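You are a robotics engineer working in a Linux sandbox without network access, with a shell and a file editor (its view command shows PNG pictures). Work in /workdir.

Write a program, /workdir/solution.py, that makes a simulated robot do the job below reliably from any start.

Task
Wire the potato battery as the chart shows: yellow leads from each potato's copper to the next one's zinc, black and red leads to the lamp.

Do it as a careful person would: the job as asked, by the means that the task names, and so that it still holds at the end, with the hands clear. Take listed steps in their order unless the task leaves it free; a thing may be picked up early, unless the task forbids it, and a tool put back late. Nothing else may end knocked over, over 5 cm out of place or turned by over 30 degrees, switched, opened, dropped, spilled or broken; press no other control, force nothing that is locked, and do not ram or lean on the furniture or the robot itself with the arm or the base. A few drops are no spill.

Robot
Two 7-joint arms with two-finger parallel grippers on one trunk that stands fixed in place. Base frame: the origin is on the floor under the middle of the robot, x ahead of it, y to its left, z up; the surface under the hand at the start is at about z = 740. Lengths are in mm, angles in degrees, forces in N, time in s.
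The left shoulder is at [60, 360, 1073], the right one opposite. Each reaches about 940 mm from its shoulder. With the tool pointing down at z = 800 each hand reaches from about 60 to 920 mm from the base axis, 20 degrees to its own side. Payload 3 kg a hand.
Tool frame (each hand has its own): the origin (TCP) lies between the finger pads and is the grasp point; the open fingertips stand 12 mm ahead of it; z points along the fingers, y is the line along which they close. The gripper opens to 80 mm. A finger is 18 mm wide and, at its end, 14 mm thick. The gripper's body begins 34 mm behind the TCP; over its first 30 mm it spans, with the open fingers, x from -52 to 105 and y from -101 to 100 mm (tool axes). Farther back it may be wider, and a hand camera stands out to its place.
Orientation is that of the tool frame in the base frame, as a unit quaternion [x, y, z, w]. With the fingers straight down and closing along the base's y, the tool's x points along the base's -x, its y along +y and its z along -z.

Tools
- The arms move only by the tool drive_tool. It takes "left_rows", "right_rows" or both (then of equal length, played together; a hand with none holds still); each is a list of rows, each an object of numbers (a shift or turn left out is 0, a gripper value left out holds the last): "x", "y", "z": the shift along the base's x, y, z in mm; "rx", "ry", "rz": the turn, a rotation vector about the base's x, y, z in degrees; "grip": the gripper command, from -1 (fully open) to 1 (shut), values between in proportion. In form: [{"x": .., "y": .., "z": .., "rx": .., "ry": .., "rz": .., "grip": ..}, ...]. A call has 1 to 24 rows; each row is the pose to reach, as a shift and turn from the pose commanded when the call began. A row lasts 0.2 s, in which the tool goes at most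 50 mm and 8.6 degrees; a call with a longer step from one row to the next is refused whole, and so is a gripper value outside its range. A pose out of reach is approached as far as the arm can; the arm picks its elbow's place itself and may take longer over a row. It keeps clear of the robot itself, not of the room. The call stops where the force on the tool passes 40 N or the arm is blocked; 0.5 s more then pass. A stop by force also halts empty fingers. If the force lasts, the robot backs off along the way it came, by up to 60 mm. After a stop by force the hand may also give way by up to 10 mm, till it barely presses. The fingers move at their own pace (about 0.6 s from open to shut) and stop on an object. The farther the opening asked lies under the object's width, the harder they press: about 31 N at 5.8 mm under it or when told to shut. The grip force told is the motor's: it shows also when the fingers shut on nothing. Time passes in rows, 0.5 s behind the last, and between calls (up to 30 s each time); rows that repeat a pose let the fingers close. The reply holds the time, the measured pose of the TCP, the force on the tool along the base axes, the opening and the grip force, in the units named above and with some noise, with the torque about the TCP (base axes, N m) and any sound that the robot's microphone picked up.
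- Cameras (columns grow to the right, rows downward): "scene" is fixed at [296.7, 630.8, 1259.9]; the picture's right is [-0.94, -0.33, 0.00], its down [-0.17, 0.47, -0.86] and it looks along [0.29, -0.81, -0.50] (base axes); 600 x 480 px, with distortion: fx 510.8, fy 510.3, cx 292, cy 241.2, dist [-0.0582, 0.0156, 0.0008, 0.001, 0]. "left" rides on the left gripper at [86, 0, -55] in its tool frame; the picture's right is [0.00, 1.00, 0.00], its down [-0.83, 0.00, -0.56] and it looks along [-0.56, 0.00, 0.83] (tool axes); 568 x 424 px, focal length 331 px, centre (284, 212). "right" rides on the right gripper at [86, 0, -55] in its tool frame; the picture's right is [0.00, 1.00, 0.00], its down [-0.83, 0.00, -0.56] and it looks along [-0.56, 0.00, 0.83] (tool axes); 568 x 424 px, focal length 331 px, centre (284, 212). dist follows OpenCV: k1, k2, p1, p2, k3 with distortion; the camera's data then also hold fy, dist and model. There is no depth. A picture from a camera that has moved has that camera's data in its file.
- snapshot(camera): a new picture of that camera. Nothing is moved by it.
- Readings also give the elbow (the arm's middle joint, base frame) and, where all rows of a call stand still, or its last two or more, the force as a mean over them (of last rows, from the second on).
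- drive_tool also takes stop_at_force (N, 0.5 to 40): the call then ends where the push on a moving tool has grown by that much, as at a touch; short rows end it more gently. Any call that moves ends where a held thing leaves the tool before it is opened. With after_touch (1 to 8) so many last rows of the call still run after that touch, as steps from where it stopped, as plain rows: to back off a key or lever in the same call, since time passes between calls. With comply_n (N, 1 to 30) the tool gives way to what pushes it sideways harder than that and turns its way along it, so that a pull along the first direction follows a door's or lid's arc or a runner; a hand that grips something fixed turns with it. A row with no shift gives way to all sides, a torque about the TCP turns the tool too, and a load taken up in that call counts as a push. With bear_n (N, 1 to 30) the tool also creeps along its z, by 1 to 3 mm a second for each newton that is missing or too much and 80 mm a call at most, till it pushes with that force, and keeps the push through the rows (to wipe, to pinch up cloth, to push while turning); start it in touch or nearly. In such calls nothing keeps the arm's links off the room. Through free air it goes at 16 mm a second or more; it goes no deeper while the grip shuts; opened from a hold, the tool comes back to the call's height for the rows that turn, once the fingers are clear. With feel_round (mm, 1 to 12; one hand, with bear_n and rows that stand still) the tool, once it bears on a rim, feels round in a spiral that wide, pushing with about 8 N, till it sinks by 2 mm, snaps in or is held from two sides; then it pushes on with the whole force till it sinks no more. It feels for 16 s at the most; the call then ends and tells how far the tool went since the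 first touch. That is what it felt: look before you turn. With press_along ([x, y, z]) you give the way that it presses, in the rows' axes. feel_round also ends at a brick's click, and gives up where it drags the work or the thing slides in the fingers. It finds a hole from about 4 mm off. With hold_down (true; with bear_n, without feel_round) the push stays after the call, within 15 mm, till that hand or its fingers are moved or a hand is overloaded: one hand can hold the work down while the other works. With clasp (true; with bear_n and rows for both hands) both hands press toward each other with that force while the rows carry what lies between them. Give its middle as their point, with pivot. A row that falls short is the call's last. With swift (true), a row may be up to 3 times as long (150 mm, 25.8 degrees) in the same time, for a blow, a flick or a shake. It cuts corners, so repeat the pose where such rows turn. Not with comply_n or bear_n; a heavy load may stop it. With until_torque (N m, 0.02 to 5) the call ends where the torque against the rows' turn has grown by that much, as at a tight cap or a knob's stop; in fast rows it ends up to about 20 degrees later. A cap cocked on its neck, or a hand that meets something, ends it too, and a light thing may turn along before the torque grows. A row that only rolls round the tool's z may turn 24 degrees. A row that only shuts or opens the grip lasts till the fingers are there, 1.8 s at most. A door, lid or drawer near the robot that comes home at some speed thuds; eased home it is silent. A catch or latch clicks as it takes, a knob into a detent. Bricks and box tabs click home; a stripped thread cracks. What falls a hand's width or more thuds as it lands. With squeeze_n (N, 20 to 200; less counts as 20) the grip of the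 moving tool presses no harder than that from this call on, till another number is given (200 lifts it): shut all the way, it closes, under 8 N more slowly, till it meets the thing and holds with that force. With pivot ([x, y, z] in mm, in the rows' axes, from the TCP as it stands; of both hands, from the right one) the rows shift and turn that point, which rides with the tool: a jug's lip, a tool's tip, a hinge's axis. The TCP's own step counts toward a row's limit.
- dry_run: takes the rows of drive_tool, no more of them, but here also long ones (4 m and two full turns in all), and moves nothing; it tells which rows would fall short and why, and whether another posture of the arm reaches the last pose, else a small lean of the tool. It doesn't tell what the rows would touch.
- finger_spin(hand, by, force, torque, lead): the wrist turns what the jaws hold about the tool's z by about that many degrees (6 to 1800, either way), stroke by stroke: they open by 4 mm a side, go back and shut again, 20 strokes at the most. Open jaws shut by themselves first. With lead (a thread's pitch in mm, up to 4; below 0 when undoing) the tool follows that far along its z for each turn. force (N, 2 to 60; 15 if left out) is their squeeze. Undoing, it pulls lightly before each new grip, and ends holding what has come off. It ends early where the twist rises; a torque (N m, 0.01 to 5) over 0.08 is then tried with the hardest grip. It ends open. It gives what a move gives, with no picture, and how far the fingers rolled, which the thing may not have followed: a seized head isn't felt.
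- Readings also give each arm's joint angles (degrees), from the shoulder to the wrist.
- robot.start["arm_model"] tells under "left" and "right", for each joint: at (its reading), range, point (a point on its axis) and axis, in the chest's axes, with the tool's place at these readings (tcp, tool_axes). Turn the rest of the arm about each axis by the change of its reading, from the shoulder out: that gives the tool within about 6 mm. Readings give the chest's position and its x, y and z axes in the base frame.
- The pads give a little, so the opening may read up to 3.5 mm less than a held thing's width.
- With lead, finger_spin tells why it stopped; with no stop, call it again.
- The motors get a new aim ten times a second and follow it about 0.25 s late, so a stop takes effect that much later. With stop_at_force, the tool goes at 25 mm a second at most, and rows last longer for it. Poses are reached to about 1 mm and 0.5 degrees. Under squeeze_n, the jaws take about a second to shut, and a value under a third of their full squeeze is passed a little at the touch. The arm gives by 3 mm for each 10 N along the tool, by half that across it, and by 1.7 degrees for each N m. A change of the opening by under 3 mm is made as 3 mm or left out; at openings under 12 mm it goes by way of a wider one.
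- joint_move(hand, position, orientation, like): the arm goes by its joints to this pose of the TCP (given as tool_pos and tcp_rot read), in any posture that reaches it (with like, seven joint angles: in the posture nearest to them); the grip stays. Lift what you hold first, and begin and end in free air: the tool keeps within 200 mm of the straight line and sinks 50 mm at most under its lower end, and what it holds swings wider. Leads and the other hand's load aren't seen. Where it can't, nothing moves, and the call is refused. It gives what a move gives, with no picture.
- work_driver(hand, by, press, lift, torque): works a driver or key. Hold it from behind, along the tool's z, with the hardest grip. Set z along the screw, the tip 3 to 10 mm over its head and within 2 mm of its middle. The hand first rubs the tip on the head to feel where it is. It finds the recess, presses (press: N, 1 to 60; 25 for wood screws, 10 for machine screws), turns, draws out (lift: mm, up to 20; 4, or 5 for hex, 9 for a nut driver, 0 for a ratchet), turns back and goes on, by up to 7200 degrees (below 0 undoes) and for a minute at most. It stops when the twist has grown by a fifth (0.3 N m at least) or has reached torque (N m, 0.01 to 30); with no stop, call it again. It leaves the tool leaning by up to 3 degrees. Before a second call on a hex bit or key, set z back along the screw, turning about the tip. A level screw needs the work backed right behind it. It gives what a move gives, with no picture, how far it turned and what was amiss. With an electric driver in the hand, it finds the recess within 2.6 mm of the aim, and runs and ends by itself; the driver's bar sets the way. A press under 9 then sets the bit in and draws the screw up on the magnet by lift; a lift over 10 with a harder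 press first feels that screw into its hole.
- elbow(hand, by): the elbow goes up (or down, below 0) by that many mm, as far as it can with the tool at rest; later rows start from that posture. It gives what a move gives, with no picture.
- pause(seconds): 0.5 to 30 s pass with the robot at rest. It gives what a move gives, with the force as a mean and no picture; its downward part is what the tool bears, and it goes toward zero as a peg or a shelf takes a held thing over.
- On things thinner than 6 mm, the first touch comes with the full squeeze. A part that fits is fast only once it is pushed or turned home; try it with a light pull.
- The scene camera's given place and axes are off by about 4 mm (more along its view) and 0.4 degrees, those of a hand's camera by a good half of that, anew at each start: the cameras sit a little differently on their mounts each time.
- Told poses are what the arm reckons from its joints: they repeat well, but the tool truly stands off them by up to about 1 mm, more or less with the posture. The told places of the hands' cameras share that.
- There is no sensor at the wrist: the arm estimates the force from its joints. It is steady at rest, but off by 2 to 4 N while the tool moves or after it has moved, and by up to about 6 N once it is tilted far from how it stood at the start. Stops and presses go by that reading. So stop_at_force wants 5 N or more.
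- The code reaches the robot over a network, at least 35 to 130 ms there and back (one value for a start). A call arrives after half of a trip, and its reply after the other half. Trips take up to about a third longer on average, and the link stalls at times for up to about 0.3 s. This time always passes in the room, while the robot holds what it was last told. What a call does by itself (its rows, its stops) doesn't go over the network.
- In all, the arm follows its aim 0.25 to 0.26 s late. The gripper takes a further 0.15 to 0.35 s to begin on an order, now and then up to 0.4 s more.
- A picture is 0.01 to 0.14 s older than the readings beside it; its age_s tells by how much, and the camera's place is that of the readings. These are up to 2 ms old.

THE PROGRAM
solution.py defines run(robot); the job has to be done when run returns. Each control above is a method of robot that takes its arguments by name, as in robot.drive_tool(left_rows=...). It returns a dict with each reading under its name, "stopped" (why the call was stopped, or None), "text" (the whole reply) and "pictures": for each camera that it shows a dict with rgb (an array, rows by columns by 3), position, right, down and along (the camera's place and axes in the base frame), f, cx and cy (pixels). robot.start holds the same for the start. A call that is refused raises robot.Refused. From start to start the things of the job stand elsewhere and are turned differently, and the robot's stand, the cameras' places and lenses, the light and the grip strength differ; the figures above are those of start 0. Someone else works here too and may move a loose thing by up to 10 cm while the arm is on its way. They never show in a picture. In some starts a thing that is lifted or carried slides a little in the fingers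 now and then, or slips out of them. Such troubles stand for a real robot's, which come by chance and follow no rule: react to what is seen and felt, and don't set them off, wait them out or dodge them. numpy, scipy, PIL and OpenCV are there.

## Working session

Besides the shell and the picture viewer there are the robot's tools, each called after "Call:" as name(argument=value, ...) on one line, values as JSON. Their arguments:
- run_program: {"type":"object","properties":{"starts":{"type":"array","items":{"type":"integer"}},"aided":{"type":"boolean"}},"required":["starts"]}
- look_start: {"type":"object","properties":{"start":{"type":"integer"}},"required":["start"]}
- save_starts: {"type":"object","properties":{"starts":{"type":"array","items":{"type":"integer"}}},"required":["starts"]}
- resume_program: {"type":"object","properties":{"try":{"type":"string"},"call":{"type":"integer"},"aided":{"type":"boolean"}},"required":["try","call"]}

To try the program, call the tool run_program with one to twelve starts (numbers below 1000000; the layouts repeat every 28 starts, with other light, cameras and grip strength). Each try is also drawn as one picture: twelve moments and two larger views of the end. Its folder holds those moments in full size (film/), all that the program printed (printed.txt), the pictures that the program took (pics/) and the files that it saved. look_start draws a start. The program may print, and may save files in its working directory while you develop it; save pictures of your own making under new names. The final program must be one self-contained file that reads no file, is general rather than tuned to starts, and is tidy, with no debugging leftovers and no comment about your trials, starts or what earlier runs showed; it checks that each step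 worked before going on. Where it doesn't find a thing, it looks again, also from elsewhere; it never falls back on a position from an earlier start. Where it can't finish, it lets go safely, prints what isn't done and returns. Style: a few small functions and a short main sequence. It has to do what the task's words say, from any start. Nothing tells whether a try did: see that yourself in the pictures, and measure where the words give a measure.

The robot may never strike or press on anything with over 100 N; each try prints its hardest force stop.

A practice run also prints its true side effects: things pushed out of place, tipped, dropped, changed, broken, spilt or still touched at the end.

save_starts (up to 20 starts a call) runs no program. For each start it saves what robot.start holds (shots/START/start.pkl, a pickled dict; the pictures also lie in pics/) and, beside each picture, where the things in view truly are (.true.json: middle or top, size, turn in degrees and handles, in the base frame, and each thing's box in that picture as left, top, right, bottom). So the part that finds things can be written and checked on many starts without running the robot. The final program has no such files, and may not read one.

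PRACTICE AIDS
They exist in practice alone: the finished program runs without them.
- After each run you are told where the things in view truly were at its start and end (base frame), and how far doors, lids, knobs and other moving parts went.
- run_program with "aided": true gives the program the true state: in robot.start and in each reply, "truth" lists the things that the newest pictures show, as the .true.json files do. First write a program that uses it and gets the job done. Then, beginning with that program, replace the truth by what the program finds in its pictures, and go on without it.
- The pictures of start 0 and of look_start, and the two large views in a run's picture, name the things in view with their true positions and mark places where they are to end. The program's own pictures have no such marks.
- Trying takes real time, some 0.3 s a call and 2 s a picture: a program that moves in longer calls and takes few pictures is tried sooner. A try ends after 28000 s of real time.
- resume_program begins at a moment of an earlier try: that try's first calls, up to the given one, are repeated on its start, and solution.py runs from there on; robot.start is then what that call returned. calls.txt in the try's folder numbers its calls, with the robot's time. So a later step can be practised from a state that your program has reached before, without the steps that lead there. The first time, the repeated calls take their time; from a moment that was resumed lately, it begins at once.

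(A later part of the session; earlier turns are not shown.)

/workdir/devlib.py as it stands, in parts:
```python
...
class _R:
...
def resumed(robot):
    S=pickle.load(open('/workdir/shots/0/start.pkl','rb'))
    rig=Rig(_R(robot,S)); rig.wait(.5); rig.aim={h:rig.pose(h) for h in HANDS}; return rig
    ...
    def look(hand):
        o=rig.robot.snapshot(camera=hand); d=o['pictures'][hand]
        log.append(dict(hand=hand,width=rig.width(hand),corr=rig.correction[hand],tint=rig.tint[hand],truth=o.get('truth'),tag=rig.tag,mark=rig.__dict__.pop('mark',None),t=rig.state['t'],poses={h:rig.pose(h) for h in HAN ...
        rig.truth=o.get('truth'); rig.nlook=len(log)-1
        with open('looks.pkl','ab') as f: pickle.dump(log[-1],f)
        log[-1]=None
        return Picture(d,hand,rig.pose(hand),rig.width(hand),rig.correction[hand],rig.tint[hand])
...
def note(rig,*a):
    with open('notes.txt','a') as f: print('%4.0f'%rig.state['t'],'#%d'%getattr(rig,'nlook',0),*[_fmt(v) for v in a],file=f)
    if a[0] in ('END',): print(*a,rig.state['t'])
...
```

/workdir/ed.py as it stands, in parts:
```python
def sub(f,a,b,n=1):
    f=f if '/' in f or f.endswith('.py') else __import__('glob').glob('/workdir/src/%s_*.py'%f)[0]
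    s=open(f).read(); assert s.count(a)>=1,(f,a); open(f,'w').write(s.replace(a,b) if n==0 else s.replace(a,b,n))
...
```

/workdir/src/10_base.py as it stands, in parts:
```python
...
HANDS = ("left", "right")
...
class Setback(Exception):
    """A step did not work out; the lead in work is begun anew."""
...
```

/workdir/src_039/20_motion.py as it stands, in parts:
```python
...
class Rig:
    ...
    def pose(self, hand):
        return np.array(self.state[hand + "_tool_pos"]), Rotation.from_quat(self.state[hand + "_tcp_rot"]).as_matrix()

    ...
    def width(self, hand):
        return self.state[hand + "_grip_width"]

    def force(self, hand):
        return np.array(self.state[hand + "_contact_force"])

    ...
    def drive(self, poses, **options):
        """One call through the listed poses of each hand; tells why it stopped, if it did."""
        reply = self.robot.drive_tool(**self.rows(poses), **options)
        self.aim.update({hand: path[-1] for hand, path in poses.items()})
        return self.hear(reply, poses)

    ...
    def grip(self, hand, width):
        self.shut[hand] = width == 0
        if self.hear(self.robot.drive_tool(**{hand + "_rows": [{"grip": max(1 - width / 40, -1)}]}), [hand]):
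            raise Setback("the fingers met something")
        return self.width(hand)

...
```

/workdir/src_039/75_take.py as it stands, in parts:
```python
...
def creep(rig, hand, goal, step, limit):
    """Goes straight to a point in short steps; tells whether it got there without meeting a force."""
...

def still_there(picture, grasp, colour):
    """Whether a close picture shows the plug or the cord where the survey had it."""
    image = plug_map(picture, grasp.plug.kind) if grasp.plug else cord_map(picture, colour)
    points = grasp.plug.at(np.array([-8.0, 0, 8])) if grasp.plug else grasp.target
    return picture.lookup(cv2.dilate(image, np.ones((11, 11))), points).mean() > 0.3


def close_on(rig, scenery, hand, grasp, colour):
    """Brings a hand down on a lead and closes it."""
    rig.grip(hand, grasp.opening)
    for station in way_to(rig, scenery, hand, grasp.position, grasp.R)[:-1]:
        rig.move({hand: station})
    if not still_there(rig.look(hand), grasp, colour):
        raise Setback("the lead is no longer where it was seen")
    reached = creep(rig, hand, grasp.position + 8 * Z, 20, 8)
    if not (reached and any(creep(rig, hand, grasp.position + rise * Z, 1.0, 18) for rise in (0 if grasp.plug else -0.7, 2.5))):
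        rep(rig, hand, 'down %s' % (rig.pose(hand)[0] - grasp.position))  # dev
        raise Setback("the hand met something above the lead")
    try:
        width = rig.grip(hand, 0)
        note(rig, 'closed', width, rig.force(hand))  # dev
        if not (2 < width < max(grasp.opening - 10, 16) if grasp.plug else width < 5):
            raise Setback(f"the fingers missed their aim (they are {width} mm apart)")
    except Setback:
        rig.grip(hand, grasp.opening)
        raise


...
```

```bash
cd /workdir && cat src/20_motion.py; cat src/85_insert.py
```

```text
# ---------------------------------------------------------------- the arms

class Arm:
    """One arm's kinematics, to tell ahead whether its joints allow a way."""

    def __init__(self, start, hand):
        model, chest = start["arm_model"][hand], np.array(start["chest axes"]).T
        origin = np.array(start["chest position"])
        self.zero, self.range = np.radians(model["at"]), np.radians(model["range"])
        self.points, self.axes = model["point"] @ chest.T + origin, model["axis"] @ chest.T
        self.tcp, self.tool = chest @ model["tcp"] + origin, chest @ np.array(model["tool_axes"]).T

    def forward(self, joints):
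        R, shift, points, axes = np.eye(3), np.zeros(3), [], []
        turns = Rotation.from_rotvec(self.axes * (joints - self.zero)[:, None]).as_matrix()
        for point, axis, M in zip(self.points, self.axes, turns):
            points.append(R @ point + shift)
            axes.append(R @ axis)
            shift, R = shift + R @ (point - M @ point), R @ M
        return R @ self.tcp + shift, R @ self.tool, np.array(points), np.array(axes)

    def follow(self, joints, poses):
        """The joints at the end of a way, and the least room (degrees) that they have on its second half."""
        low, high = self.range.T
        room = []
        for position, R in poses:
            for _ in range(4):
                at, tool, points, axes = self.forward(joints)
                error = np.r_[(position - at) / 300, np.radians(rotvec(R @ tool.T))]
                J = np.r_[np.cross(axes, at - points).T / 300, axes.T]
                inverse = J.T @ np.linalg.inv(J @ J.T + 1e-3 * np.eye(6))
                strain = (2 * joints - low - high) / (high - low)
                step = inverse @ error - (np.eye(7) - inverse @ J) @ (0.1 * strain ** 5)
                joints = np.clip(joints + step * min(1, 0.4 / np.abs(step).max()), low, high)
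            spare = np.minimum(joints - low - np.radians([0, 0, 0, 20, 0, 0, 0]), high - joints)
            room.append(np.degrees(spare.min()) - 300 * np.linalg.norm(error))
        return joints, min(room[len(room) // 2:])

    def plan(self, joints, start, goal):
        """The better of the two ways round for the wrist: (way, joints at its end, room)."""
        swing = unit(np.cross(start[1][:, 2], goal[1][:, 2]) + 1e-9 * X), angle(start[1][:, 2], goal[1][:, 2])
        roll = rotvec((turn(*swing) @ start[1]).T @ goal[1])[2]
        options = []
        for twist in (roll, roll - 360 * np.sign(roll)):
            way = Way(start, goal[0] - start[0], swing, twist)
            count = 2 + int(max(way.length / 100, way.turned / 20))
            options.append((way, *self.follow(joints, [way.at(t) for t in np.linspace(0, 1, count + 1)[1:]])))
            if options[-1][2] > 8 or abs(roll) < 25:
                break
        return max(options, key=lambda option: option[2])


class Way:
    """A straight move, along which the tool swings its axis over and rolls about it."""

    def __init__(self, start, shift, swing, twist):
        self.start, self.shift, self.swing, self.twist = start, shift, swing, twist
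        self.length, self.turned = np.linalg.norm(shift), np.hypot(swing[1], twist)

    def at(self, t):
        return self.start[0] + t * self.shift, turn(self.swing[0], t * self.swing[1]) @ self.start[1] @ turn(Z, t * self.twist)


class Rig:
    """The robot, with its last readings and its cameras' calibration."""

    def __init__(self, robot):
        self.robot, self.state = robot, robot.start
        self.arms = {hand: Arm(robot.start, hand) for hand in HANDS}
        self.correction = {hand: np.zeros(6) for hand in HANDS}
        self.tint = {hand: USUAL_TINT for hand in HANDS}
        self.aim = {hand: self.pose(hand) for hand in HANDS}
        self.shut, self.snaps, self.thuds = dict.fromkeys(HANDS, False), 0, 0

    def pose(self, hand):
        return np.array(self.state[hand + "_tool_pos"]), Rotation.from_quat(self.state[hand + "_tcp_rot"]).as_matrix()

    def joints(self, hand):
        return np.radians(self.state[hand + "_joint angles"])

    def width(self, hand):
        return self.state[hand + "_grip_width"]

    def force(self, hand):
        return np.array(self.state[hand + "_contact_force"])

    def stretch(self, hand, pose):
        """How far a pose puts the wrist from the shoulder."""
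        return np.linalg.norm(pose[0] - WRIST * pose[1][:, 2] - self.arms[hand].points[1])

    def within_reach(self, hand, pose):
        """The pose, drawn level towards the shoulder as far as the arm needs."""
        inward = unit((self.arms[hand].points[1] - pose[0]) * [1, 1, 0])
        return pose[0] + inward * 1.15 * max(self.stretch(hand, pose) - EASY_REACH, 0), pose[1]

    def plan(self, hand, goal):
        return self.arms[hand].plan(self.joints(hand), self.aim[hand], goal)

    def hear(self, reply, moved=()):
        """Keeps a reply. After a stop, the next rows count from where the hands stand."""
        self.state = reply
        self.snaps += "snap" in reply["text"]
        self.thuds += "thud" in reply["text"]
        log_reply(self)  # dev
        if reply["stopped"] or "out of reach" in reply["text"]:
            for hand in HANDS:
                if hand in moved or np.linalg.norm(self.pose(hand)[0] - self.aim[hand][0]) > 2.5:
                    self.aim[hand] = self.pose(hand)
        return reply["stopped"]

    def rows(self, poses):
        def row(hand, position, R):
            step = np.r_[position - self.aim[hand][0], rotvec(R @ self.aim[hand][1].T)]
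            return dict(zip(("x", "y", "z", "rx", "ry", "rz"), step.tolist()))

        return {hand + "_rows": [row(hand, *pose) for pose in path] for hand, path in poses.items()}

    def drive(self, poses, **options):
        """One call through the listed poses of each hand; tells why it stopped, if it did."""
        reply = self.robot.drive_tool(**self.rows(poses), **options)
        self.aim.update({hand: path[-1] for hand, path in poses.items()})
        return self.hear(reply, poses)

    def move(self, goals, step=45.0, again=True):
        """Takes the hands to their goals together, starting and ending gently; an arm that falls short raises its elbow and goes on."""
        ways = {hand: self.plan(hand, goal)[0] for hand, goal in goals.items()}
        rows = max(max(way.length / step, way.turned / 7.5) for way in ways.values())
        count = int(rows + (1.9 if rows > 1 else 1))
        pace = np.ones(count)
        pace[[0, -1]] = 0.55
        times = np.cumsum(pace) / pace.sum()
        for part in np.array_split(times, (count - 1) // 22 + 1):
            stopped = self.drive({hand: [way.at(t) for t in part] for hand, way in ways.items()})
            short = [hand for hand, way in ways.items() if self.missed(hand, way.at(part[-1]))]
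            if stopped or (short and not again):
                raise Setback(f"a move fell short ({stopped or 'out of reach'})")
            if short:
                self.hear(self.robot.elbow(hand=short[0], by=300), short)
                return self.move(goals, step, again=False)

    def unwind(self, hand, pose):
        """Goes to a pose by the joints, into the arm's plain posture with the elbow on top."""
        self.hear(self.robot.joint_move(hand=hand, position=pose[0].tolist(), like=PLAIN_POSTURE,
                                        orientation=Rotation.from_matrix(pose[1]).as_quat().tolist()))
        self.aim[hand] = self.pose(hand)

    def can_go(self, hand, stations):
        """Whether the joints have room on the way through the stations, and the robot finds it in reach."""
        joints, pose, path = self.joints(hand), self.aim[hand], []
        for goal in stations:
            way, joints, room = self.arms[hand].plan(joints, pose, goal)
            pose, path = goal, path + [way.at(t) for t in (1 / 3, 2 / 3, 1)]
            if room < 4:
                return False
        return "fall short" not in self.robot.dry_run(**self.rows({hand: path}))["text"]

    def missed(self, hand, goal):
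        position, R = self.pose(hand)
        return np.linalg.norm(position - goal[0]) > 6 or np.linalg.norm(rotvec(R @ goal[1].T)) > 4

    def shift(self, hand, by, step=45.0):
        position, R = self.aim[hand]
        self.move({hand: (position + by, R)}, step)

    def grip(self, hand, width):
        self.shut[hand] = width == 0
        if self.hear(self.robot.drive_tool(**{hand + "_rows": [{"grip": max(1 - width / 40, -1)}]}), [hand]):
            raise Setback("the fingers met something")
        return self.width(hand)

    def has_plug(self, hand):
        return 9.5 < self.width(hand) < 14.5

    def wait(self, seconds):
        self.hear(self.robot.pause(seconds=seconds))

    def look(self, hand):
        data = self.robot.snapshot(camera=hand)["pictures"][hand]
        return Picture(data, hand, self.pose(hand), self.width(hand), self.correction[hand], self.tint[hand])


# ---------------------------------------------------------------- plugging in

TRIES = [(0, 0, 0), (0, 0, 0), (1.3, 0, 20), (-1.3, 0, -20), (0, 1.2, 0), (0, -1.2, 0), (2.6, 0, -40), (-2.6, 0, 40),
         (0, 0, 0), (0, 0, 65), (0, 0, -65), (0, 0, 0)]
ROLLS = (5, -5, 10, -10, 15, -15)
LANDINGS = box_points((0, -5, 5, -10, 10), (0, -6, 6, -12, 12), [0])


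def plumb(hand, scenery, held):
    """Tool axes that set the held plug upright, with its strip along the slits."""
    R = upright(hand, scenery)
    R = level_with(R @ held.axis, -Z) @ R
    across, along, _ = R @ held.strip @ scenery.board.R
    return turn(Z, np.degrees(np.arctan(across / (along + 1e-9)))) @ R


def steer(rig, hand, position, R):
    """Goes to a pose and takes out what the joints' friction leaves of the error."""
    rig.move({hand: (position, R)}, 8)
    for _ in range(3):
        error = position - rig.pose(hand)[0]
        if np.linalg.norm(error * [1, 1, 0.5]) > 0.45:
            rig.shift(hand, error)


def hover(rig, hand, scenery, held, hole):
    """Holds the tip just over a hole; returns the plug as it sits in the fingers now."""
    for _ in range(3):
        R = plumb(hand, scenery, held)
        rig.move({hand: (hole + 14 * Z - R @ held.at(REACH), R)}, 15)
        before, held = held, fit_held(rig.look(hand), rig.pose(hand), held)
        note(rig, 'hold', hand, rig.width(hand), held.score, held.middle, held.axis[0], true_error(rig, held.in_room(rig.pose(hand)), rig.pose(hand)[1]))  # dev
        if not rig.has_plug(hand) or abs(held.axis[0]) > 0.33:
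            raise Setback("the plug slipped in the fingers")
        if angle(before.axis, held.axis) < 3 and np.linalg.norm(before.middle - held.middle) < 3:
            break
    return held


def sight(rig, hand, scenery, hole, reach):
    """The hole's place as the hovering hand's camera sees it within some reach, once two findings agree."""
    find, (position, R), findings = find_hole if scenery.board.local(hole)[1] < 150 else find_socket, rig.aim[hand], [hole]
    for aside, rise in ((0, 0), (10, 6), (-10, 6), (0, 20)):
        if rise:
            rig.move({hand: (position + aside * R[:, 1] + rise * Z, R)})
        picture = rig.look(hand)
        pixel = find(picture, hole, reach)
        note(rig, 'sight', None if pixel is None else (picture.on_level(pixel, hole[2]) - hole) @ R)  # dev
        if pixel is not None:
            findings.append(picture.on_level(pixel, hole[2]))
            if any(np.linalg.norm(findings[-1] - other) < 1.5 for other in findings[:-1]):
                return findings[-1]
    return hole


def cord_gaps(picture, tip, hole, feet):
    """For each of the feet, how far the way down to it from the held tip's height stays from the cords in a picture."""
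    scale = picture.f / np.linalg.norm(tip - picture.eye)

    def without(image, start, end, width):
        return cv2.line(image, *picture.project(np.array([start, end])).round().astype(int).tolist(), 0, round(width * scale))

    black = without(cord_map(picture, "black"), hole - 3 * Y, hole + 3 * Y, 6)
    cords = np.max([cord_map(picture, "yellow"), cord_map(picture, "red"), black], 0)
    labels = ndimage.label(without(without(cords, tip - Z, tip + TIP * Z, 4), tip + (TIP + 4) * Z, tip + (TIP + BODY) * Z, 17) > 0.5)[0]
    room = cv2.distanceTransform(np.uint8((labels == 0) | (np.bincount(labels.ravel())[labels] < 50)), cv2.DIST_L2, 3) / scale
    way = np.linspace(0, tip[2] - hole[2], 8)[:, None, None] * Z + np.outer((-3, 3), picture.pose[1][:, 0])
    return picture.lookup(room, feet[:, None, None] + way).min((1, 2))


def come_down(rig, hand, held, touch, R, shunned):
    """Lowers the tip at a landing near the hole where it takes no cord under it; returns the landing's offset.

    Landings that were tried in vain are shunned.
    """
    offsets, hole = LANDINGS @ R.T * [1, 1, 0], touch + R @ held.at(REACH)
    landing = 0
    for looks_left in range(6, -1, -1):
        for height in (14, 5):
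            rig.move({hand: (touch + offsets[landing] + height * Z, R)}, 10)
            gaps = cord_gaps(rig.look(hand), held.in_room(rig.pose(hand)).at(REACH), hole, hole + offsets)
            note(rig, 'gap', LANDINGS[landing], height, gaps[landing], gaps.max())  # dev
            clear = gaps[landing] > 2.8 and (landing > 0 or not shunned[0])
            if not clear:
                break
        shunned[landing] += 3
        if clear or not looks_left:
            return offsets[landing]
        rig.move({hand: (touch + offsets[landing] + 40 * Z, R)}, 15)
        landing = 1 + (np.minimum(gaps, 7) - 0.1 * np.linalg.norm(offsets, axis=1) - shunned)[1:].argmax()
        rig.move({hand: (touch + offsets[landing] + 40 * Z, R)}, 15)


def line_up(rig, hand, touch, R, offset):
    """Brings the tip to just above the hole and tells how high; from a landing aside it slides there, pushing cords out of its way."""
    height = 0.6 if offset.any() else 1.8
    if offset.any():
        steer(rig, hand, touch + offset + height * Z, R)
        note(rig, 'landed', rig.pose(hand)[0][2] - touch[2], rig.aim[hand][0][2] - touch[2], rig.force(hand))  # dev
        rig.shift(hand, -offset - 5 * unit(offset), 3)
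        note(rig, 'slid', rig.pose(hand)[0][2] - touch[2], rig.force(hand))  # dev
    steer(rig, hand, touch + height * Z, R)
    if offset.any(): rig.look(hand)  # dev
    return height


def enters(rig, hand, held, touch, R, height, mouth):
    """Presses the tip lightly down from a height just above where it touches; tells whether it sinks in.

    A strip that sticks deeper than the slit's mouth is rolled to and fro till it is in line; higher up it may stand on a cord.
    """
    tip, free, roll = rig.aim[hand][0] - height * Z + R @ held.at(REACH), rig.force(hand), 0

    def press(steps):
        rig.drive({hand: [(tip - depth * Z - turn(Z, by) @ R @ held.at(REACH), turn(Z, by) @ R) for depth, by in steps + steps[-1:]]})
        note(rig, 'probe', steps[-1][0], touch[2] - rig.pose(hand)[0][2], steps[-1][1], rig.force(hand) - free)  # dev
        return touch[2] - rig.pose(hand)[0][2], (rig.force(hand) - free)[2]

    sunk, push = press([(2, 0), (4, 0), (6, 0)])
    rolls = list(ROLLS) if held.kind == "copper" and sunk > mouth else []
    for depth in (8, 10, 12, 14, 16):
        while rolls and push > 7.5 and sunk < 5.2:
            sunk, push = press([(depth - 2, by) for by in np.linspace(roll, rolls[0], 5)[1:]])
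            roll = rolls.pop(0)
        if sunk >= 7 or push > (17 if sunk > 2.5 else 7.5):
            break
        sunk, push = press([(depth, roll)])
    return sunk >= 7


def find_way_in(rig, hand, scenery, held, hole):
    """Gets the tip into the hole, with small changes of place and roll from one try to the next.

    A strip would wedge a cord into its slit, so its way down is always looked at first.
    """
    shunned = np.zeros(len(LANDINGS))
    for count, (ahead, aside, spin) in enumerate(TRIES):
        held = hover(rig, hand, scenery, held, hole)
        seen = sight(rig, hand, scenery, hole, 10.0 if count else 3.5)
        R = turn(Z, spin * (held.kind == "copper")) @ plumb(hand, scenery, held)
        touch = seen + R @ ([ahead, aside, 0] - held.at(REACH))
        shunned[0] = count
        offset = come_down(rig, hand, held, touch, R, shunned) if count or held.kind == "copper" else np.zeros(3)
        if enters(rig, hand, held, touch, R, line_up(rig, hand, touch, R, offset), mouth=2.3 if count < 2 else -0.6):
            return seen
        note(rig, 'miss')  # dev
        rig.look(hand)  # dev
        rig.move({hand: (touch + 8 * Z, rig.aim[hand][1])}, 8)
    raise Setback("the plug did not enter its hole")


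def push_home(rig, hand, limit):
    """Pushes straight down, giving way sideways, till the plug is heard to snap in or the force is reached."""
    snaps = rig.snaps
    for _ in range(17):
        position, R = rig.aim[hand]
        stopped = rig.drive({hand: [(position + 0.15 * rig.force(hand) * [1, 1, 0] - 2 * Z, R)] * 2})
        if (stopped and "held thing" not in stopped) or rig.snaps > snaps or rig.force(hand)[2] > limit:
            break
    note(rig, 'push', rig.snaps > snaps, rig.pose(hand)[0][2], rig.force(hand))  # dev
    lowest = rig.pose(hand)[0]
    rig.drive({hand: [(lowest - 1.5 * Z, R)] * 2})
    note(rig, 'eased', rig.pose(hand)[0][2] - lowest[2], rig.force(hand))  # dev
    return lowest[2]


def press_sleeve(rig, hand, hole):
    """Sets the fingertips round a standing plug's sleeve and presses on its back; tells whether it is home then."""
    rig.grip(hand, 22)
    R, snaps = rig.aim[hand][1], rig.snaps
    rig.shift(hand, (hole[2] + BODY + 26 - rig.aim[hand][0][2]) * Z, 10)
    rig.move({hand: (hole + (BODY + 26) * Z, level_with(R[:, 2], -Z) @ R)}, 10)
    rig.grip(hand, 8)
    return 7 < push_home(rig, hand, 34) - hole[2] - BODY < 13.2 or rig.snaps > snaps


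def carry_to(rig, scenery, hand, hole, partner=None):
    """Brings the held plug to just above a hole; the partner hand keeps its offset."""
    R = upright(hand, scenery)
    for rise, step in ((130, 35), (20, 20)):
        goals = {hand: (hole + (GRIP_APART + TIP + rise) * Z, R)}
        if partner:
            goals[partner] = beside(rig, partner, goals[hand][0])
        rig.move(goals, step)


def beside(rig, helper, position):
    """Where the helper holds a lead's second plug while the first is plugged in."""
    return rig.within_reach(helper, (position + 150 * SIDE[helper] * Y + 130 * Z, sideways(helper, V_PITCH)))
```

```bash
cd /workdir && cat ed.py mk.sh sn3.py build.sh; cat fin.py
```

```text
def sub(f,a,b,n=1):
    f=f if '/' in f or f.endswith('.py') else __import__('glob').glob('/workdir/src/%s_*.py'%f)[0]
    s=open(f).read(); assert s.count(a)>=1,(f,a); open(f,'w').write(s.replace(a,b) if n==0 else s.replace(a,b,n))
def between(f,a,b,new):
    f=f if '/' in f or f.endswith('.py') else __import__('glob').glob('/workdir/src/%s_*.py'%f)[0]
    s=open(f).read(); i=s.index(a); j=s.index(b,i) if b else len(s); open(f,'w').write(s[:i]+new+s[j:])
#!/bin/bash
# mk.sh snippet.py : dev build + snippet (which redefines run)
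cd /workdir; ./build.sh dev >/dev/null; cat $1 >> solution.py; python -c "import ast;ast.parse(open('solution.py').read())"


def run(robot):
    rig = resumed(robot); h = 'left'
    sc = load_state('/workdir/runs/039_start265', rig)
    hole = sc.board.point(HOLES['1Cu'])
    rig.grip(h, 22)
    for station in way_to(rig, sc, h, hole + (BODY + 26) * Z, upright(h, sc)):
        rig.move({h: station})
    rig.look(h)
    rig.grip(h, 8); rig.shift(h, -8 * Z, 3); f0 = rig.force(h); s = []
    for k in range(20):
        position, R = rig.aim[h]
        rig.drive({h: [(position - Z, R)] * 2})
        s.append('%.1f:%.0f%s' % (rig.pose(h)[0][2] - hole[2] - BODY - 12, (rig.force(h) - f0)[2], ''.join(l for l in rig.state['text'].split('\n') if 'heard' in l)))
        if (rig.force(h) - f0)[2] > 26 or rig.state['stopped']: break
    print(' '.join(s))
    rig.shift(h, 8 * Z, 3)
    release(rig, sc, h); rig.look(h)
#!/bin/bash
# build.sh dev | final
cd /workdir
if [ "$1" = final ]; then cat src/*.py | grep -v '# dev$' > solution.py
else (cat src/*.py; echo; echo; echo "import pickle"; sed -n '/^np.set_printoptions/,$p' devlib.py) > solution.py; fi
python -m pyflakes solution.py 2>/dev/null; python -c "import ast;ast.parse(open('solution.py').read())"; wc -l solution.py
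from data import *
from tile import tile
import multiprocessing as mp
M=np.array([[0,1,0],[-np.cos(np.radians(34)),0,-np.sin(np.radians(34))],[-np.sin(np.radians(34)),0,np.cos(np.radians(34))]]).T
def files(run): return sorted([f for f in glob.glob(run+'/pics/*.png') if not os.path.basename(f).startswith('000_') and 'scene' not in f],key=lambda f:int(os.path.basename(f).split('_')[0]))
def pic(f,corr=None,tint=None,opening=80):
    d=load(f); h='left' if 'left' in os.path.basename(f) else 'right'
    R=np.column_stack([d['right'],d['down'],d['along']])@M.T
    p=Picture(d,h,(np.array(d['position'])-R@CAMERA_AT,R),opening,corr[h] if corr else np.zeros(6),tint[h] if tint else USUAL_TINT); p.file=f; return p
def ready(run):
    if not os.path.exists(run+'/state.pkl'):
        P=[pic(f) for f in files(run)[:33]]; mid=rough_board(P[:2]); P=P[2:]
        t={h:tint_of([p for p in P if p.hand==h]) for h in HANDS}
        for p in P: p.tint=t[p.hand]
        b,c=calibrate(P,mid); sc=Scenery(b,P[:21])
        pickle.dump((c,t,b.middle,b.R,{k:v for k,v in sc.__dict__.items() if k not in("board","point","local")}),open(run+"/state.pkl","wb"))
    c,t=pickle.load(open(run+'/state.pkl','rb'))[:2]
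    return load_state(run),c,t
def one(run):
    cv2.setNumThreads(1)
    sc,c,t=ready(run); P=[pic(f,c,t) for f in files(run)[-21:]]
    b=follow_board(P,sc.board); sc.place(b); L=Layout.__new__(Layout); L.pictures,L.scenery=P,sc
    s=run[5:]+' board %.2f '%follow_board.last[1]
    for kind,name in (e for _,ends in LEADS for e in ends.items()):
        h=b.point(HOLES[name]); p=L.standing(h,kind); q=sharpen(L.views(h+BODY*Z),p)
        s+=' %s %+.0f/%+.1f'%(name[:3],p.at(BODY/2)[2]-h[2],q.at(BODY/2)[2]-h[2])
    p=min(P,key=lambda p:np.linalg.norm(p.eye-b.point([-110,30,275])))
    uv=p.project(b.point([0,30,0])).astype(int); i=cv2.getRectSubPix(rgb(p),(440,250),tuple(map(float,uv)))
    i=cv2.resize(i,None,fx=1.3,fy=1.3,interpolation=cv2.INTER_CUBIC); cv2.putText(i,run[-3:],(4,18),0,.6,(0,255,0),2)
    return s,i
if __name__=='__main__':
    out=mp.Pool(2).map(one,sorted(glob.glob('runs/%s_start*'%sys.argv[1])))
    for s,_ in out: print(s)
    cv2.imwrite('view/a.png',tile([i for _,i in out],3))
```

```bash
cd /workdir && grep -h "closed" runs/038_start*/notes.txt | head -120 | cut -c1-120; sed -n 318,326p runs/039_start265/calls.txt | cut -c1-300; grep -n "position" src/70_grasp.py | head -30
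```

```text
 138 #54 closed 0 [-3.7 3.2 13.5]
 398 #99 closed 12.8 [-0.1 1.2 5.2]
 480 #123 closed 11.6 [-0.8 2.8 7.1]
 679 #163 closed 11.9 [-0.1 0.5 -1.4]
 946 #221 closed 11.7 [-2.1 1.4 0.9]
1222 #283 closed 0.7 [-0.8 1.9 -1.2]
1492 #344 closed 11.7 [-2.8 3.5 -0.6]
1772 #407 closed 0.7 [-5 4.4 6.2]
1906 #436 closed 0 [-0.5 2.6 -0.1]
2196 #498 closed 11.7 [0.4 -1.1 0.7]
2498 #555 closed 0.2 [-1.8 3.4 0.4]
 137 #54 closed 0 [2.2 0.2 10.7]
 394 #112 closed 0.5 [-1.3 0.1 1.9]
 660 #172 closed 0 [-1.3 -1.6 0.4]
 917 #232 closed 11.7 [-2.9 0.2 1.2]
1204 #295 closed 12 [-0.9 -0.7 0.8]
1492 #360 closed 12 [-0.7 1 1.9]
1764 #415 closed 0.3 [-0.8 -0.2 0.9]
 137 #54 closed 0 [-0.3 2.4 4.2]
 414 #114 closed 0 [-0.8 0.4 1]
 699 #174 closed 0 [-0.1 2.5 4]
 985 #240 closed 0 [0.5 1.9 0.5]
1263 #302 closed 0 [-0.2 2.4 1.5]
1559 #365 closed 11.9 [0.4 1.2 3.4]
1811 #416 closed 11.9 [-0.5 -0.4 0.7]
 135 #54 closed 1.5 [0.5 -1.3 0.7]
 282 #83 closed 11.6 [1.1 -0.6 1.1]
 502 #119 closed 0.6 [1.2 -0.8 2.4]
 780 #179 closed 0 [-0.2 -0.4 0.7]
 994 #214 closed 0.4 [0.2 -3.9 3.4]
1278 #276 closed 0 [-0.1 0.2 0.9]
1626 #349 closed 0.6 [-0.5 -1.3 2.9]
1961 #425 closed 0 [-0.1 -1 0.5]
2250 #488 closed 0 [-1.2 0.1 2.2]
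2543 #548 closed 0 [-0.9 1 -0.3]
2815 #593 closed 0.4 [0.3 0.3 1.7]
2996 #643 closed 0 [-0.8 1.1 1.3]
3212 #678 closed 0 [-0.9 -0.2 2.9]
3393 #728 closed 11.8 [-1 -0.5 1.3]
3609 #763 closed 0.4 [-0.4 2.8 1.1]
3876 #808 closed 0.6 [0.6 0.1 0.9]
4058 #858 closed 0 [-1.2 0.7 -0.1]
4279 #893 closed 0.4 [0.1 -0.7 0.7]
4466 #943 closed 0.6 [-0.9 0.1 0.9]
4695 #978 closed 0 [-1.7 -1.4 1]
4905 #1032 closed 0 [0.6 1.9 0.8]
5128 #1067 closed 0 [0.9 0.1 0.5]
5403 #1112 closed 0 [-0.1 -0.4 0]
5584 #1162 closed 0.2 [-1.3 1.7 1.3]
5804 #1197 closed 0 [1.5 -0.1 0.7]
6030 #1232 closed 0.4 [-0.2 -0.4 0.2]
6249 #1267 closed 0 [0 0 0]
6526 #1312 closed 1.1 [-1.8 0.5 1.1]
 138 #54 closed 1 [2.1 -0.2 11.1]
 232 #79 closed 1 [0.4 -0.9 1.5]
 411 #114 closed 1.3 [2.1 0 1.6]
 690 #173 closed 1 [2 -0.6 1.8]
 992 #241 closed 0.8 [-1.7 -1.1 6.7]
1261 #301 closed 1 [1.2 -0.8 2.9]
1533 #362 closed 11.7 [2.5 1.1 2.9]
1856 #437 closed 11.7 [-0.3 -2.1 7]
2106 #489 closed 1.8 [-1 2.3 9.7]
 138 #54 closed 12.1 [1.5 0.2 0.8]
 398 #111 closed 0.9 [-1.6 -0.9 4.3]
 664 #168 closed 1.6 [-0.1 -0.3 0.1]
1023 #253 closed 0.6 [0.5 0.4 0.9]
1296 #316 closed 0.3 [1.4 -0.4 1.5]
1597 #379 closed 0.9 [-0.5 0.9 5.3]
1880 #433 closed 12.1 [1.5 -0.4 1.7]
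 140 #54 closed 0 [-1.1 -0.9 11.5]
 404 #111 closed 11.8 [1.8 -1.1 -0.2]
 684 #172 closed 0 [0.8 1 0.3]
 963 #233 closed 0 [2.4 -1.7 -0.5]
1229 #291 closed 0 [-1.1 -0.9 2.5]
1536 #363 closed 11.8 [-1.6 -0.7 0.9]
1797 #415 closed 0 [1.2 -0.6 1.7]
 143 #54 closed 1.1 [1.2 0.4 1.1]
 417 #113 closed 0 [-3.7 2.5 10.1]
 629 #148 closed 0.9 [-0.3 0.9 1.4]
 903 #207 closed 0.8 [-0.9 0.6 1.2]
1189 #272 closed 0.8 [-1.3 0.3 2.2]
1553 #359 closed 0.8 [0.9 -2.1 -1.5]
1835 #420 closed 0.4 [-0.8 1.1 4.1]
2092 #470 closed 0 [-1.1 2.2 0.4]
2280 #505 closed 11.8 [-0.3 -0.1 -0.1]
 135 #54 closed 1 [0.4 0.1 -0.8]
 360 #96 closed 1.2 [0.3 0.5 -0.1]
 541 #132 closed 12 [1.2 0.7 0.1]
 838 #195 closed 1.6 [0.7 -1.4 0.7]
1128 #255 closed 0.8 [1.1 -1 0.3]
1418 #316 closed 1.2 [1 -1.5 2.3]
1597 #352 closed 0.6 [2.2 -1.7 0.3]
1882 #415 closed 0.6 [2.2 0.8 2.5]
2155 #473 closed 1.2 [0.9 -0.4 -0.2]
2418 #525 closed 1 [0.5 -0.3 0.8]
 239 #78 closed 47.2 [-1 -2.8 -0.1]
 425 #127 closed 0.8 [-4 -2.3 14.3]
 704 #184 closed 0.6 [0.9 -0.5 0.4]
 988 #241 closed 0.9 [0.2 -1.7 1.4]
1273 #301 closed 0.8 [-0.5 -0.4 1.4]
1571 #367 closed 1.6 [0.2 -1 0.4]
1767 #403 closed 0.3 [-0.2 0.1 0.6]
2130 #478 closed 11.8 [-0.6 -0.6 3.1]
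2400 #529 closed 0.4 [0.4 -1.7 2.3]
 137 #54 closed 1.2 [-1.1 0 2.9]
 409 #117 closed 0.1 [0 0.9 1.1]
 682 #177 closed 11.8 [0.9 1 1.2]
 967 #243 closed 0.8 [0.2 0.3 1.1]
1228 #301 closed 1 [-0.2 -1.4 0.8]
1367 #330 closed 0.8 [0.6 -0.3 0.7]
1639 #393 closed 0 [-1.2 1.5 3.9]
1914 #457 closed 0.2 [-3.1 -2.1 2.1]
2097 #494 closed 11.9 [-2.3 -1.8 -0.9]
2348 #545 closed 12 [-4.4 -0.9 -0.8]
 142 #54 closed 11.8 [0.4 0.6 0.7]
 408 #111 closed 0 [0.6 -0.7 3.4]
 496 #136 closed 0.2 [1.3 2.2 2]
 786 #197 closed 0 [-0.7 1.5 8.4]
1142 #271 closed 0 [1 0.1 0.9]
1324 #310 closed 0.5 [-1 1.2 2.9]
318 417.3 s drive_tool
319 418.1 s drive_tool
320 419.9 s drive_tool
321 420.0 s snapshot
322 423.1 s drive_tool
323 425.5 s drive_tool
324 426.5 s drive_tool
325 427.3 s drive_tool
326 428.1 s drive_tool
22:    def __init__(self, target, plug, position, R, opening, cost):
23:        self.target, self.plug, self.position, self.R, self.opening, self.cost = target, plug, position, R, opening, cost
140:            x, y, z = np.abs((points - grasp.position) @ grasp.R - [0, 0, -20]).T
148:        soles = grasp.position + box_points((-6, 0, 6), np.outer((-1, 1), grasp.opening / 2 + np.array([4, 11])).ravel(), [10]) @ grasp.R.T
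```

```bash
cd /workdir && python - <<'E'
from ed import *
sub('75','''    reached = creep(rig, hand, grasp.position + 8 * Z, 20, 8)
''','''    reached, free = creep(rig, hand, grasp.position + 8 * Z, 20, 8), rig.force(hand)
''')
sub('75','''        raise Setback("the hand met something above the lead")
''','''        raise Setback("the hand met something above the lead")
    ease(rig, hand, free)
''')
sub('75','''def still_there(''','''def ease(rig, hand, free):
    """Raises a hand that presses on something till it barely does; fingers that close under load would jam."""
    for _ in range(3):
        push, (position, R) = (rig.force(hand) - free)[2], rig.aim[hand]
        note(rig, 'ease', push)  # dev
        if push > 6:
            rig.drive({hand: [(position + 0.3 * (push - 3) * Z, R)] * 2})


def still_there(''')
E
cat > sn4.py <<'E'


def run(robot):
    rig = resumed(robot)
    h = min(HANDS, key=lambda h: rig.pose(h)[0][2])
    print(h, rig.pose(h)[0], rig.force(h), rig.width(h))
    free = rig.force(h)
    print(creep(rig, h, rig.aim[h][0] - 8.7 * Z, 1.0, 18), rig.pose(h)[0], rig.aim[h][0], rig.force(h) - free)
    ease(rig, h, free)
    print('eased', rig.pose(h)[0], rig.aim[h][0], rig.force(h) - free)
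    rig.look(h)
    try:
        print(rig.grip(h, 0), rig.pose(h)[0], rig.force(h) - free)
    except Setback as e:
        print(e, rig.state['text'])
    rig.look(h)
    print(creep(rig, h, rig.aim[h][0] + 60 * Z, 20, 7), rig.width(h))
    rig.look(h)
E
./mk.sh sn4.py; grep -n "def resumed" -A12 devlib.py; cat runs/039_start265/printed.txt | head -20
```

```text
7:def resumed(robot):
8-    S=pickle.load(open('/workdir/shots/0/start.pkl','rb'))
9-    rig=Rig(_R(robot,S)); rig.wait(.5); rig.aim={h:rig.pose(h) for h in HANDS}; return rig
10-def rep(rig,h,tag=''):
11-    o=rig.state; note(rig,tag,h,'t',o['t'],(o['stopped'] or '')[:40],o[h+'_tool_pos'],'F',o[h+'_contact_force'],'w',o[h+'_grip_width'],[l[:150] for l in o['text'].split('\n') if 'sound' in l or 'felt' in l or 'heard' in l or 'short' in l])
12-def truth(rig,cam,name='plug'):
13-    return [t for t in rig.robot.snapshot(camera=cam).get('truth',[]) if name in t['name']]
14-def record(rig):
15-    """logs each picture's meta data (and truth) in order"""
16-    log=[]; rig.tag='ready'; rig.truth=None
17-    def look(hand):
18-        o=rig.robot.snapshot(camera=hand); d=o['pictures'][hand]
19-        log.append(dict(hand=hand,width=rig.width(hand),corr=rig.correction[hand],tint=rig.tint[hand],truth=o.get('truth'),tag=rig.tag,mark=rig.__dict__.pop('mark',None),t=rig.state['t'],poses={h:rig.pose(h) for h in HANDS}))
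427 s: the fingers met something
1075 s: the lead got caught or slipped as it was lifted
1180 s: the lead got caught or slipped as it was lifted
1574 s: the lead got caught or slipped as it was lifted
1683 s: the lead got caught or slipped as it was lifted
1790 s: the lead got caught or slipped as it was lifted
2224 s: another lead fell off this one and must not get under the wiring
```

Call:
resume_program(try="039_start265", call=322)

```text
start 265: the program ran to its end; ended at 432 s after 8 calls; force stops 0; side effects: pb lead yellow02 is still touched; picture: runs/043_start265/film.png
truly, at the start (base frame, mm): black lead middle [363.0, 64.0, 743.0]; black lamp plug middle [378.0, -1.0, 747.0], turned -99.0 degrees; zinc nail plug middle [381.0, 73.0, 748.0], turned 116.0 degrees; red lead middle [425.0, 62.0, 754.0]; red lamp plug middle [390.0, 148.0, 747.0], turned 149.0 degrees; copper strip plug middle [375.0, -50.0, 746.0], turned 152.0 degrees; yellow lead middle [470.0, -83.0, 775.0]; copper strip plug middle [408.0, 32.0, 747.0], turned -170.0 degrees; zinc nail plug middle [426.0, -90.0, 746.0], turned 169.0 degrees; yellow lead middle [394.0, -360.0, 761.0]; copper strip plug middle [412.0, -271.0, 746.0], turned -157.0 degrees; zinc nail plug middle [413.0, -353.0, 746.0], turned 81.0 degrees; yellow lead middle [645.0, -324.0, 762.0]; copper strip plug middle [530.0, -356.0, 746.0], turned -117.0 degrees; zinc nail plug middle [677.0, -292.0, 746.0], turned -15.0 degrees; yellow lead middle [410.0, -334.0, 754.0]
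truly, at the end (base frame, mm): black lead middle [363.0, 64.0, 743.0]; black lamp plug middle [378.0, -1.0, 747.0], turned -99.0 degrees; zinc nail plug middle [381.0, 73.0, 748.0], turned 116.0 degrees; red lead middle [426.0, 62.0, 754.0]; red lamp plug middle [390.0, 148.0, 747.0], turned 149.0 degrees; copper strip plug middle [376.0, -51.0, 747.0], turned -30.0 degrees; yellow lead middle [468.0, -87.0, 789.0]; copper strip plug middle [428.0, 3.0, 763.0], turned 141.0 degrees; zinc nail plug middle [426.0, -90.0, 747.0], turned 169.0 degrees; yellow lead middle [393.0, -360.0, 761.0]; copper strip plug middle [412.0, -271.0, 747.0], turned -158.0 degrees; zinc nail plug middle [413.0, -352.0, 747.0], turned 81.0 degrees; yellow lead middle [511.0, -77.0, 811.0]; copper strip plug middle [510.0, -93.0, 796.0], turned 92.0 degrees; zinc nail plug middle [510.0, -152.0, 795.0], turned 172.0 degrees; yellow lead middle [410.0, -334.0, 754.0]
right [453.6 -18.2 782.3] [-1.  -0.5  0.5] 12.9
True [453.8 -17.7 779.2] [453.6 -18.2 773.6] [-4.3 -2.8 15. ]
eased [453.9 -17.8 779.2] [453.6 -18.2 777.2] [-1.8 -0.6  5. ]
0.0 [453.9 -18.  779.2] [-1.9 -1.5  5.6]
True 0.0
```

```bash
cd /workdir && ./build.sh dev && time python fin.py 039; grep -n "def standing" -A32 src/60_layout.py
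```

```text
2142 solution.py
039_start250 board -1.33  1Cu -1/-0.3 2Zn +0/+1.2 2Cu -1/-0.1 3Zn -2/-0.3 3Cu +0/+1.1 4Zn +0/+0.8 4Cu +0/+0.7 5Zn -1/-1.0 5Cu +2/+1.4 6Zn -1/+0.7 1Zn -1/-0.7 bla +1/+1.2 6Cu +1/+1.6 red -1/-1.4
039_start251 board -1.35  1Cu +0/-0.2 2Zn +0/+0.7 2Cu +0/-0.4 3Zn -1/+1.4 3Cu -1/-0.3 4Zn +0/+1.0 4Cu -1/-0.4 5Zn -1/+0.3 5Cu -1/-1.3 6Zn +0/-2.6 1Zn +2/+0.4 bla +2/+0.1 6Cu -1/-0.3 red -1/-0.4
039_start253 board -1.29  1Cu -2/+0.8 2Zn -1/-0.1 2Cu -1/+0.5 3Zn -1/+0.6 3Cu -1/-0.2 4Zn -1/+1.2 4Cu -1/-0.0 5Zn -1/+0.3 5Cu +0/+2.7 6Zn -1/+0.6 1Zn +0/+0.1 bla +0/+1.3 6Cu +1/+1.5 red +0/-0.9
039_start254 board -1.34  1Cu +0/+3.4 2Zn +0/+2.7 2Cu +2/+2.7 3Zn -1/+0.5 3Cu +0/-0.1 4Zn -1/+1.4 4Cu +0/-0.1 5Zn -1/+0.3 5Cu +3/+3.3 6Zn -1/+0.3 1Zn +1/+2.0 bla +1/+1.8 6Cu +0/-0.1 red -1/-0.1
039_start255 board -1.32  1Cu +0/+1.5 2Zn -1/+0.9 2Cu +0/+1.3 3Zn -1/+0.7 3Cu -1/+0.6 4Zn -1/-0.2 4Cu +0/+1.8 5Zn -1/+0.9 5Cu -1/-0.6 6Zn +0/-0.1 1Zn +2/+2.2 bla -1/-0.1 6Cu -1/+0.1 red -2/-1.0
039_start257 board -1.31  1Cu +3/+3.0 2Zn +0/+1.7 2Cu +0/+0.4 3Zn -1/-1.3 3Cu +0/+0.4 4Zn -1/-0.1 4Cu +2/+2.9 5Zn +1/+2.7 5Cu +3/+3.4 6Zn +0/+1.5 1Zn +1/+2.0 bla +0/-3.6 6Cu +1/+2.8 red +0/-1.3
039_start259 board -1.32  1Cu +0/+1.5 2Zn -1/+0.2 2Cu +0/+1.6 3Zn -1/+0.9 3Cu -1/+0.6 4Zn +0/+1.1 4Cu -1/+0.6 5Zn +1/+1.9 5Cu +1/+0.8 6Zn +0/+1.2 1Zn -1/+0.6 bla -1/+0.4 6Cu -1/+0.5 red +1/+0.9
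039_start261 board -1.30  1Cu +0/+1.0 2Zn -1/+1.1 2Cu +0/+1.6 3Zn -2/-0.1 3Cu -1/-0.0 4Zn -1/+0.4 4Cu -1/-0.2 5Zn -1/+0.9 5Cu -1/-0.7 6Zn -2/+0.7 1Zn +2/+2.3 bla +0/-1.3 6Cu +1/+1.3 red +0/-0.6
039_start262 board -1.27  1Cu +0/+0.7 2Zn -1/+0.3 2Cu +0/+0.6 3Zn -2/-0.4 3Cu -1/+0.1 4Zn -2/+0.3 4Cu +0/+0.7 5Zn +0/+1.4 5Cu +0/+2.3 6Zn +0/+1.0 1Zn +0/-0.3 bla -1/-0.7 6Cu +0/+0.7 red +0/+0.4
039_start263 board -1.36  1Cu -1/-0.1 2Zn -1/+0.0 2Cu -1/-0.7 3Zn -1/-1.6 3Cu +0/+0.4 4Zn +1/+1.6 4Cu +0/+0.8 5Zn -1/+0.5 5Cu +0/+0.2 6Zn +1/+0.9 1Zn -1/+0.2 bla +1/-0.8 6Cu +0/-0.2 red +1/+0.0
039_start265 board -1.34  1Cu +2/+2.7 2Zn -1/-0.9 2Cu -1/+0.8 3Zn +0/+1.0 3Cu -1/+0.2 4Zn -1/+0.8 4Cu -1/-0.1 5Zn -1/+0.5 5Cu -1/+1.4 6Zn -1/+0.3 1Zn +0/+0.1 bla -1/-0.1 6Cu -1/+0.9 red +0/+0.4
039_start267 board -1.34  1Cu -1/+0.2 2Zn -2/+0.7 2Cu -1/-0.4 3Zn -2/+1.0 3Cu -1/-0.2 4Zn -1/+1.5 4Cu -1/+1.6 5Zn -1/+0.8 5Cu -1/-1.0 6Zn -2/-0.4 1Zn +1/+1.2 bla +1/+1.2 6Cu -1/+0.7 red -1/-0.5
74:    def standing(self, hole, kind):
75-        """The upright plug in or over a hole that fits the pictures best."""
76-        middles = hole + box_points((-1.5, 0, 1.5), (-1.5, 0, 1.5), BODY / 2 + np.arange(-2.0, 16))
77-        scores = likeness(self.views(hole + BODY * Z) or self.pictures, kind, middles, np.tile(-Z, (len(middles), 1)), 1.2)
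78-        return Plug(kind, middles[scores.argmax()], -Z, scores.max())
79-
80-    def is_empty(self, hole, kind, fast):
81-        """Whether the pictures show the bare hole; for a plug that was not fast in it, it is enough that they show nothing like it."""
82-        sightings = sum(find_hole(p, hole, 2.5) is not None for p in self.pictures if self.scenery.shows(p, hole + 2 * Z))
83-        return sightings > 2 or (not fast and self.standing(hole, kind).score < (0.45 if sightings > 1 else 0.25 if kind == "zinc" else 0.4))
84-
85-    def find_racked(self):
86-        for hole in self.scenery.rack_holes:
87-            plug = max((self.standing(hole, kind) for kind in ("copper", "red", "black", "zinc")), key=lambda plug: plug.score)
88-            if plug.score > 0.6:
89-                self.plugs.append(self.with_cord(plug, [-1]))
90-
91-    def find_lying(self, kind, least_score, steepest=0.8):
92-        maps = [blob_map(picture, kind, 330) for picture in self.pictures]
93-        peaks = [np.argwhere((image >= cv2.dilate(image, np.ones((11, 11)))) & (image > 0.55))[:, ::-1] for image in maps]
94-        points, scores = sweep(self.pictures, maps, peaks, self.scenery, np.arange(5.0, 75, 2), 0)
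95-        tried = []
96-        for point in points[np.argsort(-scores)][:np.sum(scores > 0.45)]:
97-            if len(tried) < 16 and all(np.linalg.norm(point - other) > 8 for other in tried) and self.is_new(point):
98-                tried.append(point)
99-                plug = fit_plug(self.views(point), kind, point, np.zeros(3), 2.0, 1.0)
100-                if plug.score > least_score and abs(plug.axis[2]) < steepest and self.is_new(plug.middle):
101-                    self.plugs.append(self.with_cord(plug, (-1, 1)))
102-
103-    def find_zinc(self, colour, wanted, steepest=0.8):
104-        """Grey plugs look much like the table, so they are sought only at those ends of the cords where one is wanted."""
105-        fits = [fit_at_end(self.views(end), "zinc", end, outward) for end, outward in cord_ends(self.cords[colour])
106-                if wanted(end) and self.is_new(end + 21 * outward)]
real	0m17.918s
user	0m29.442s
sys	0m0.988s
```

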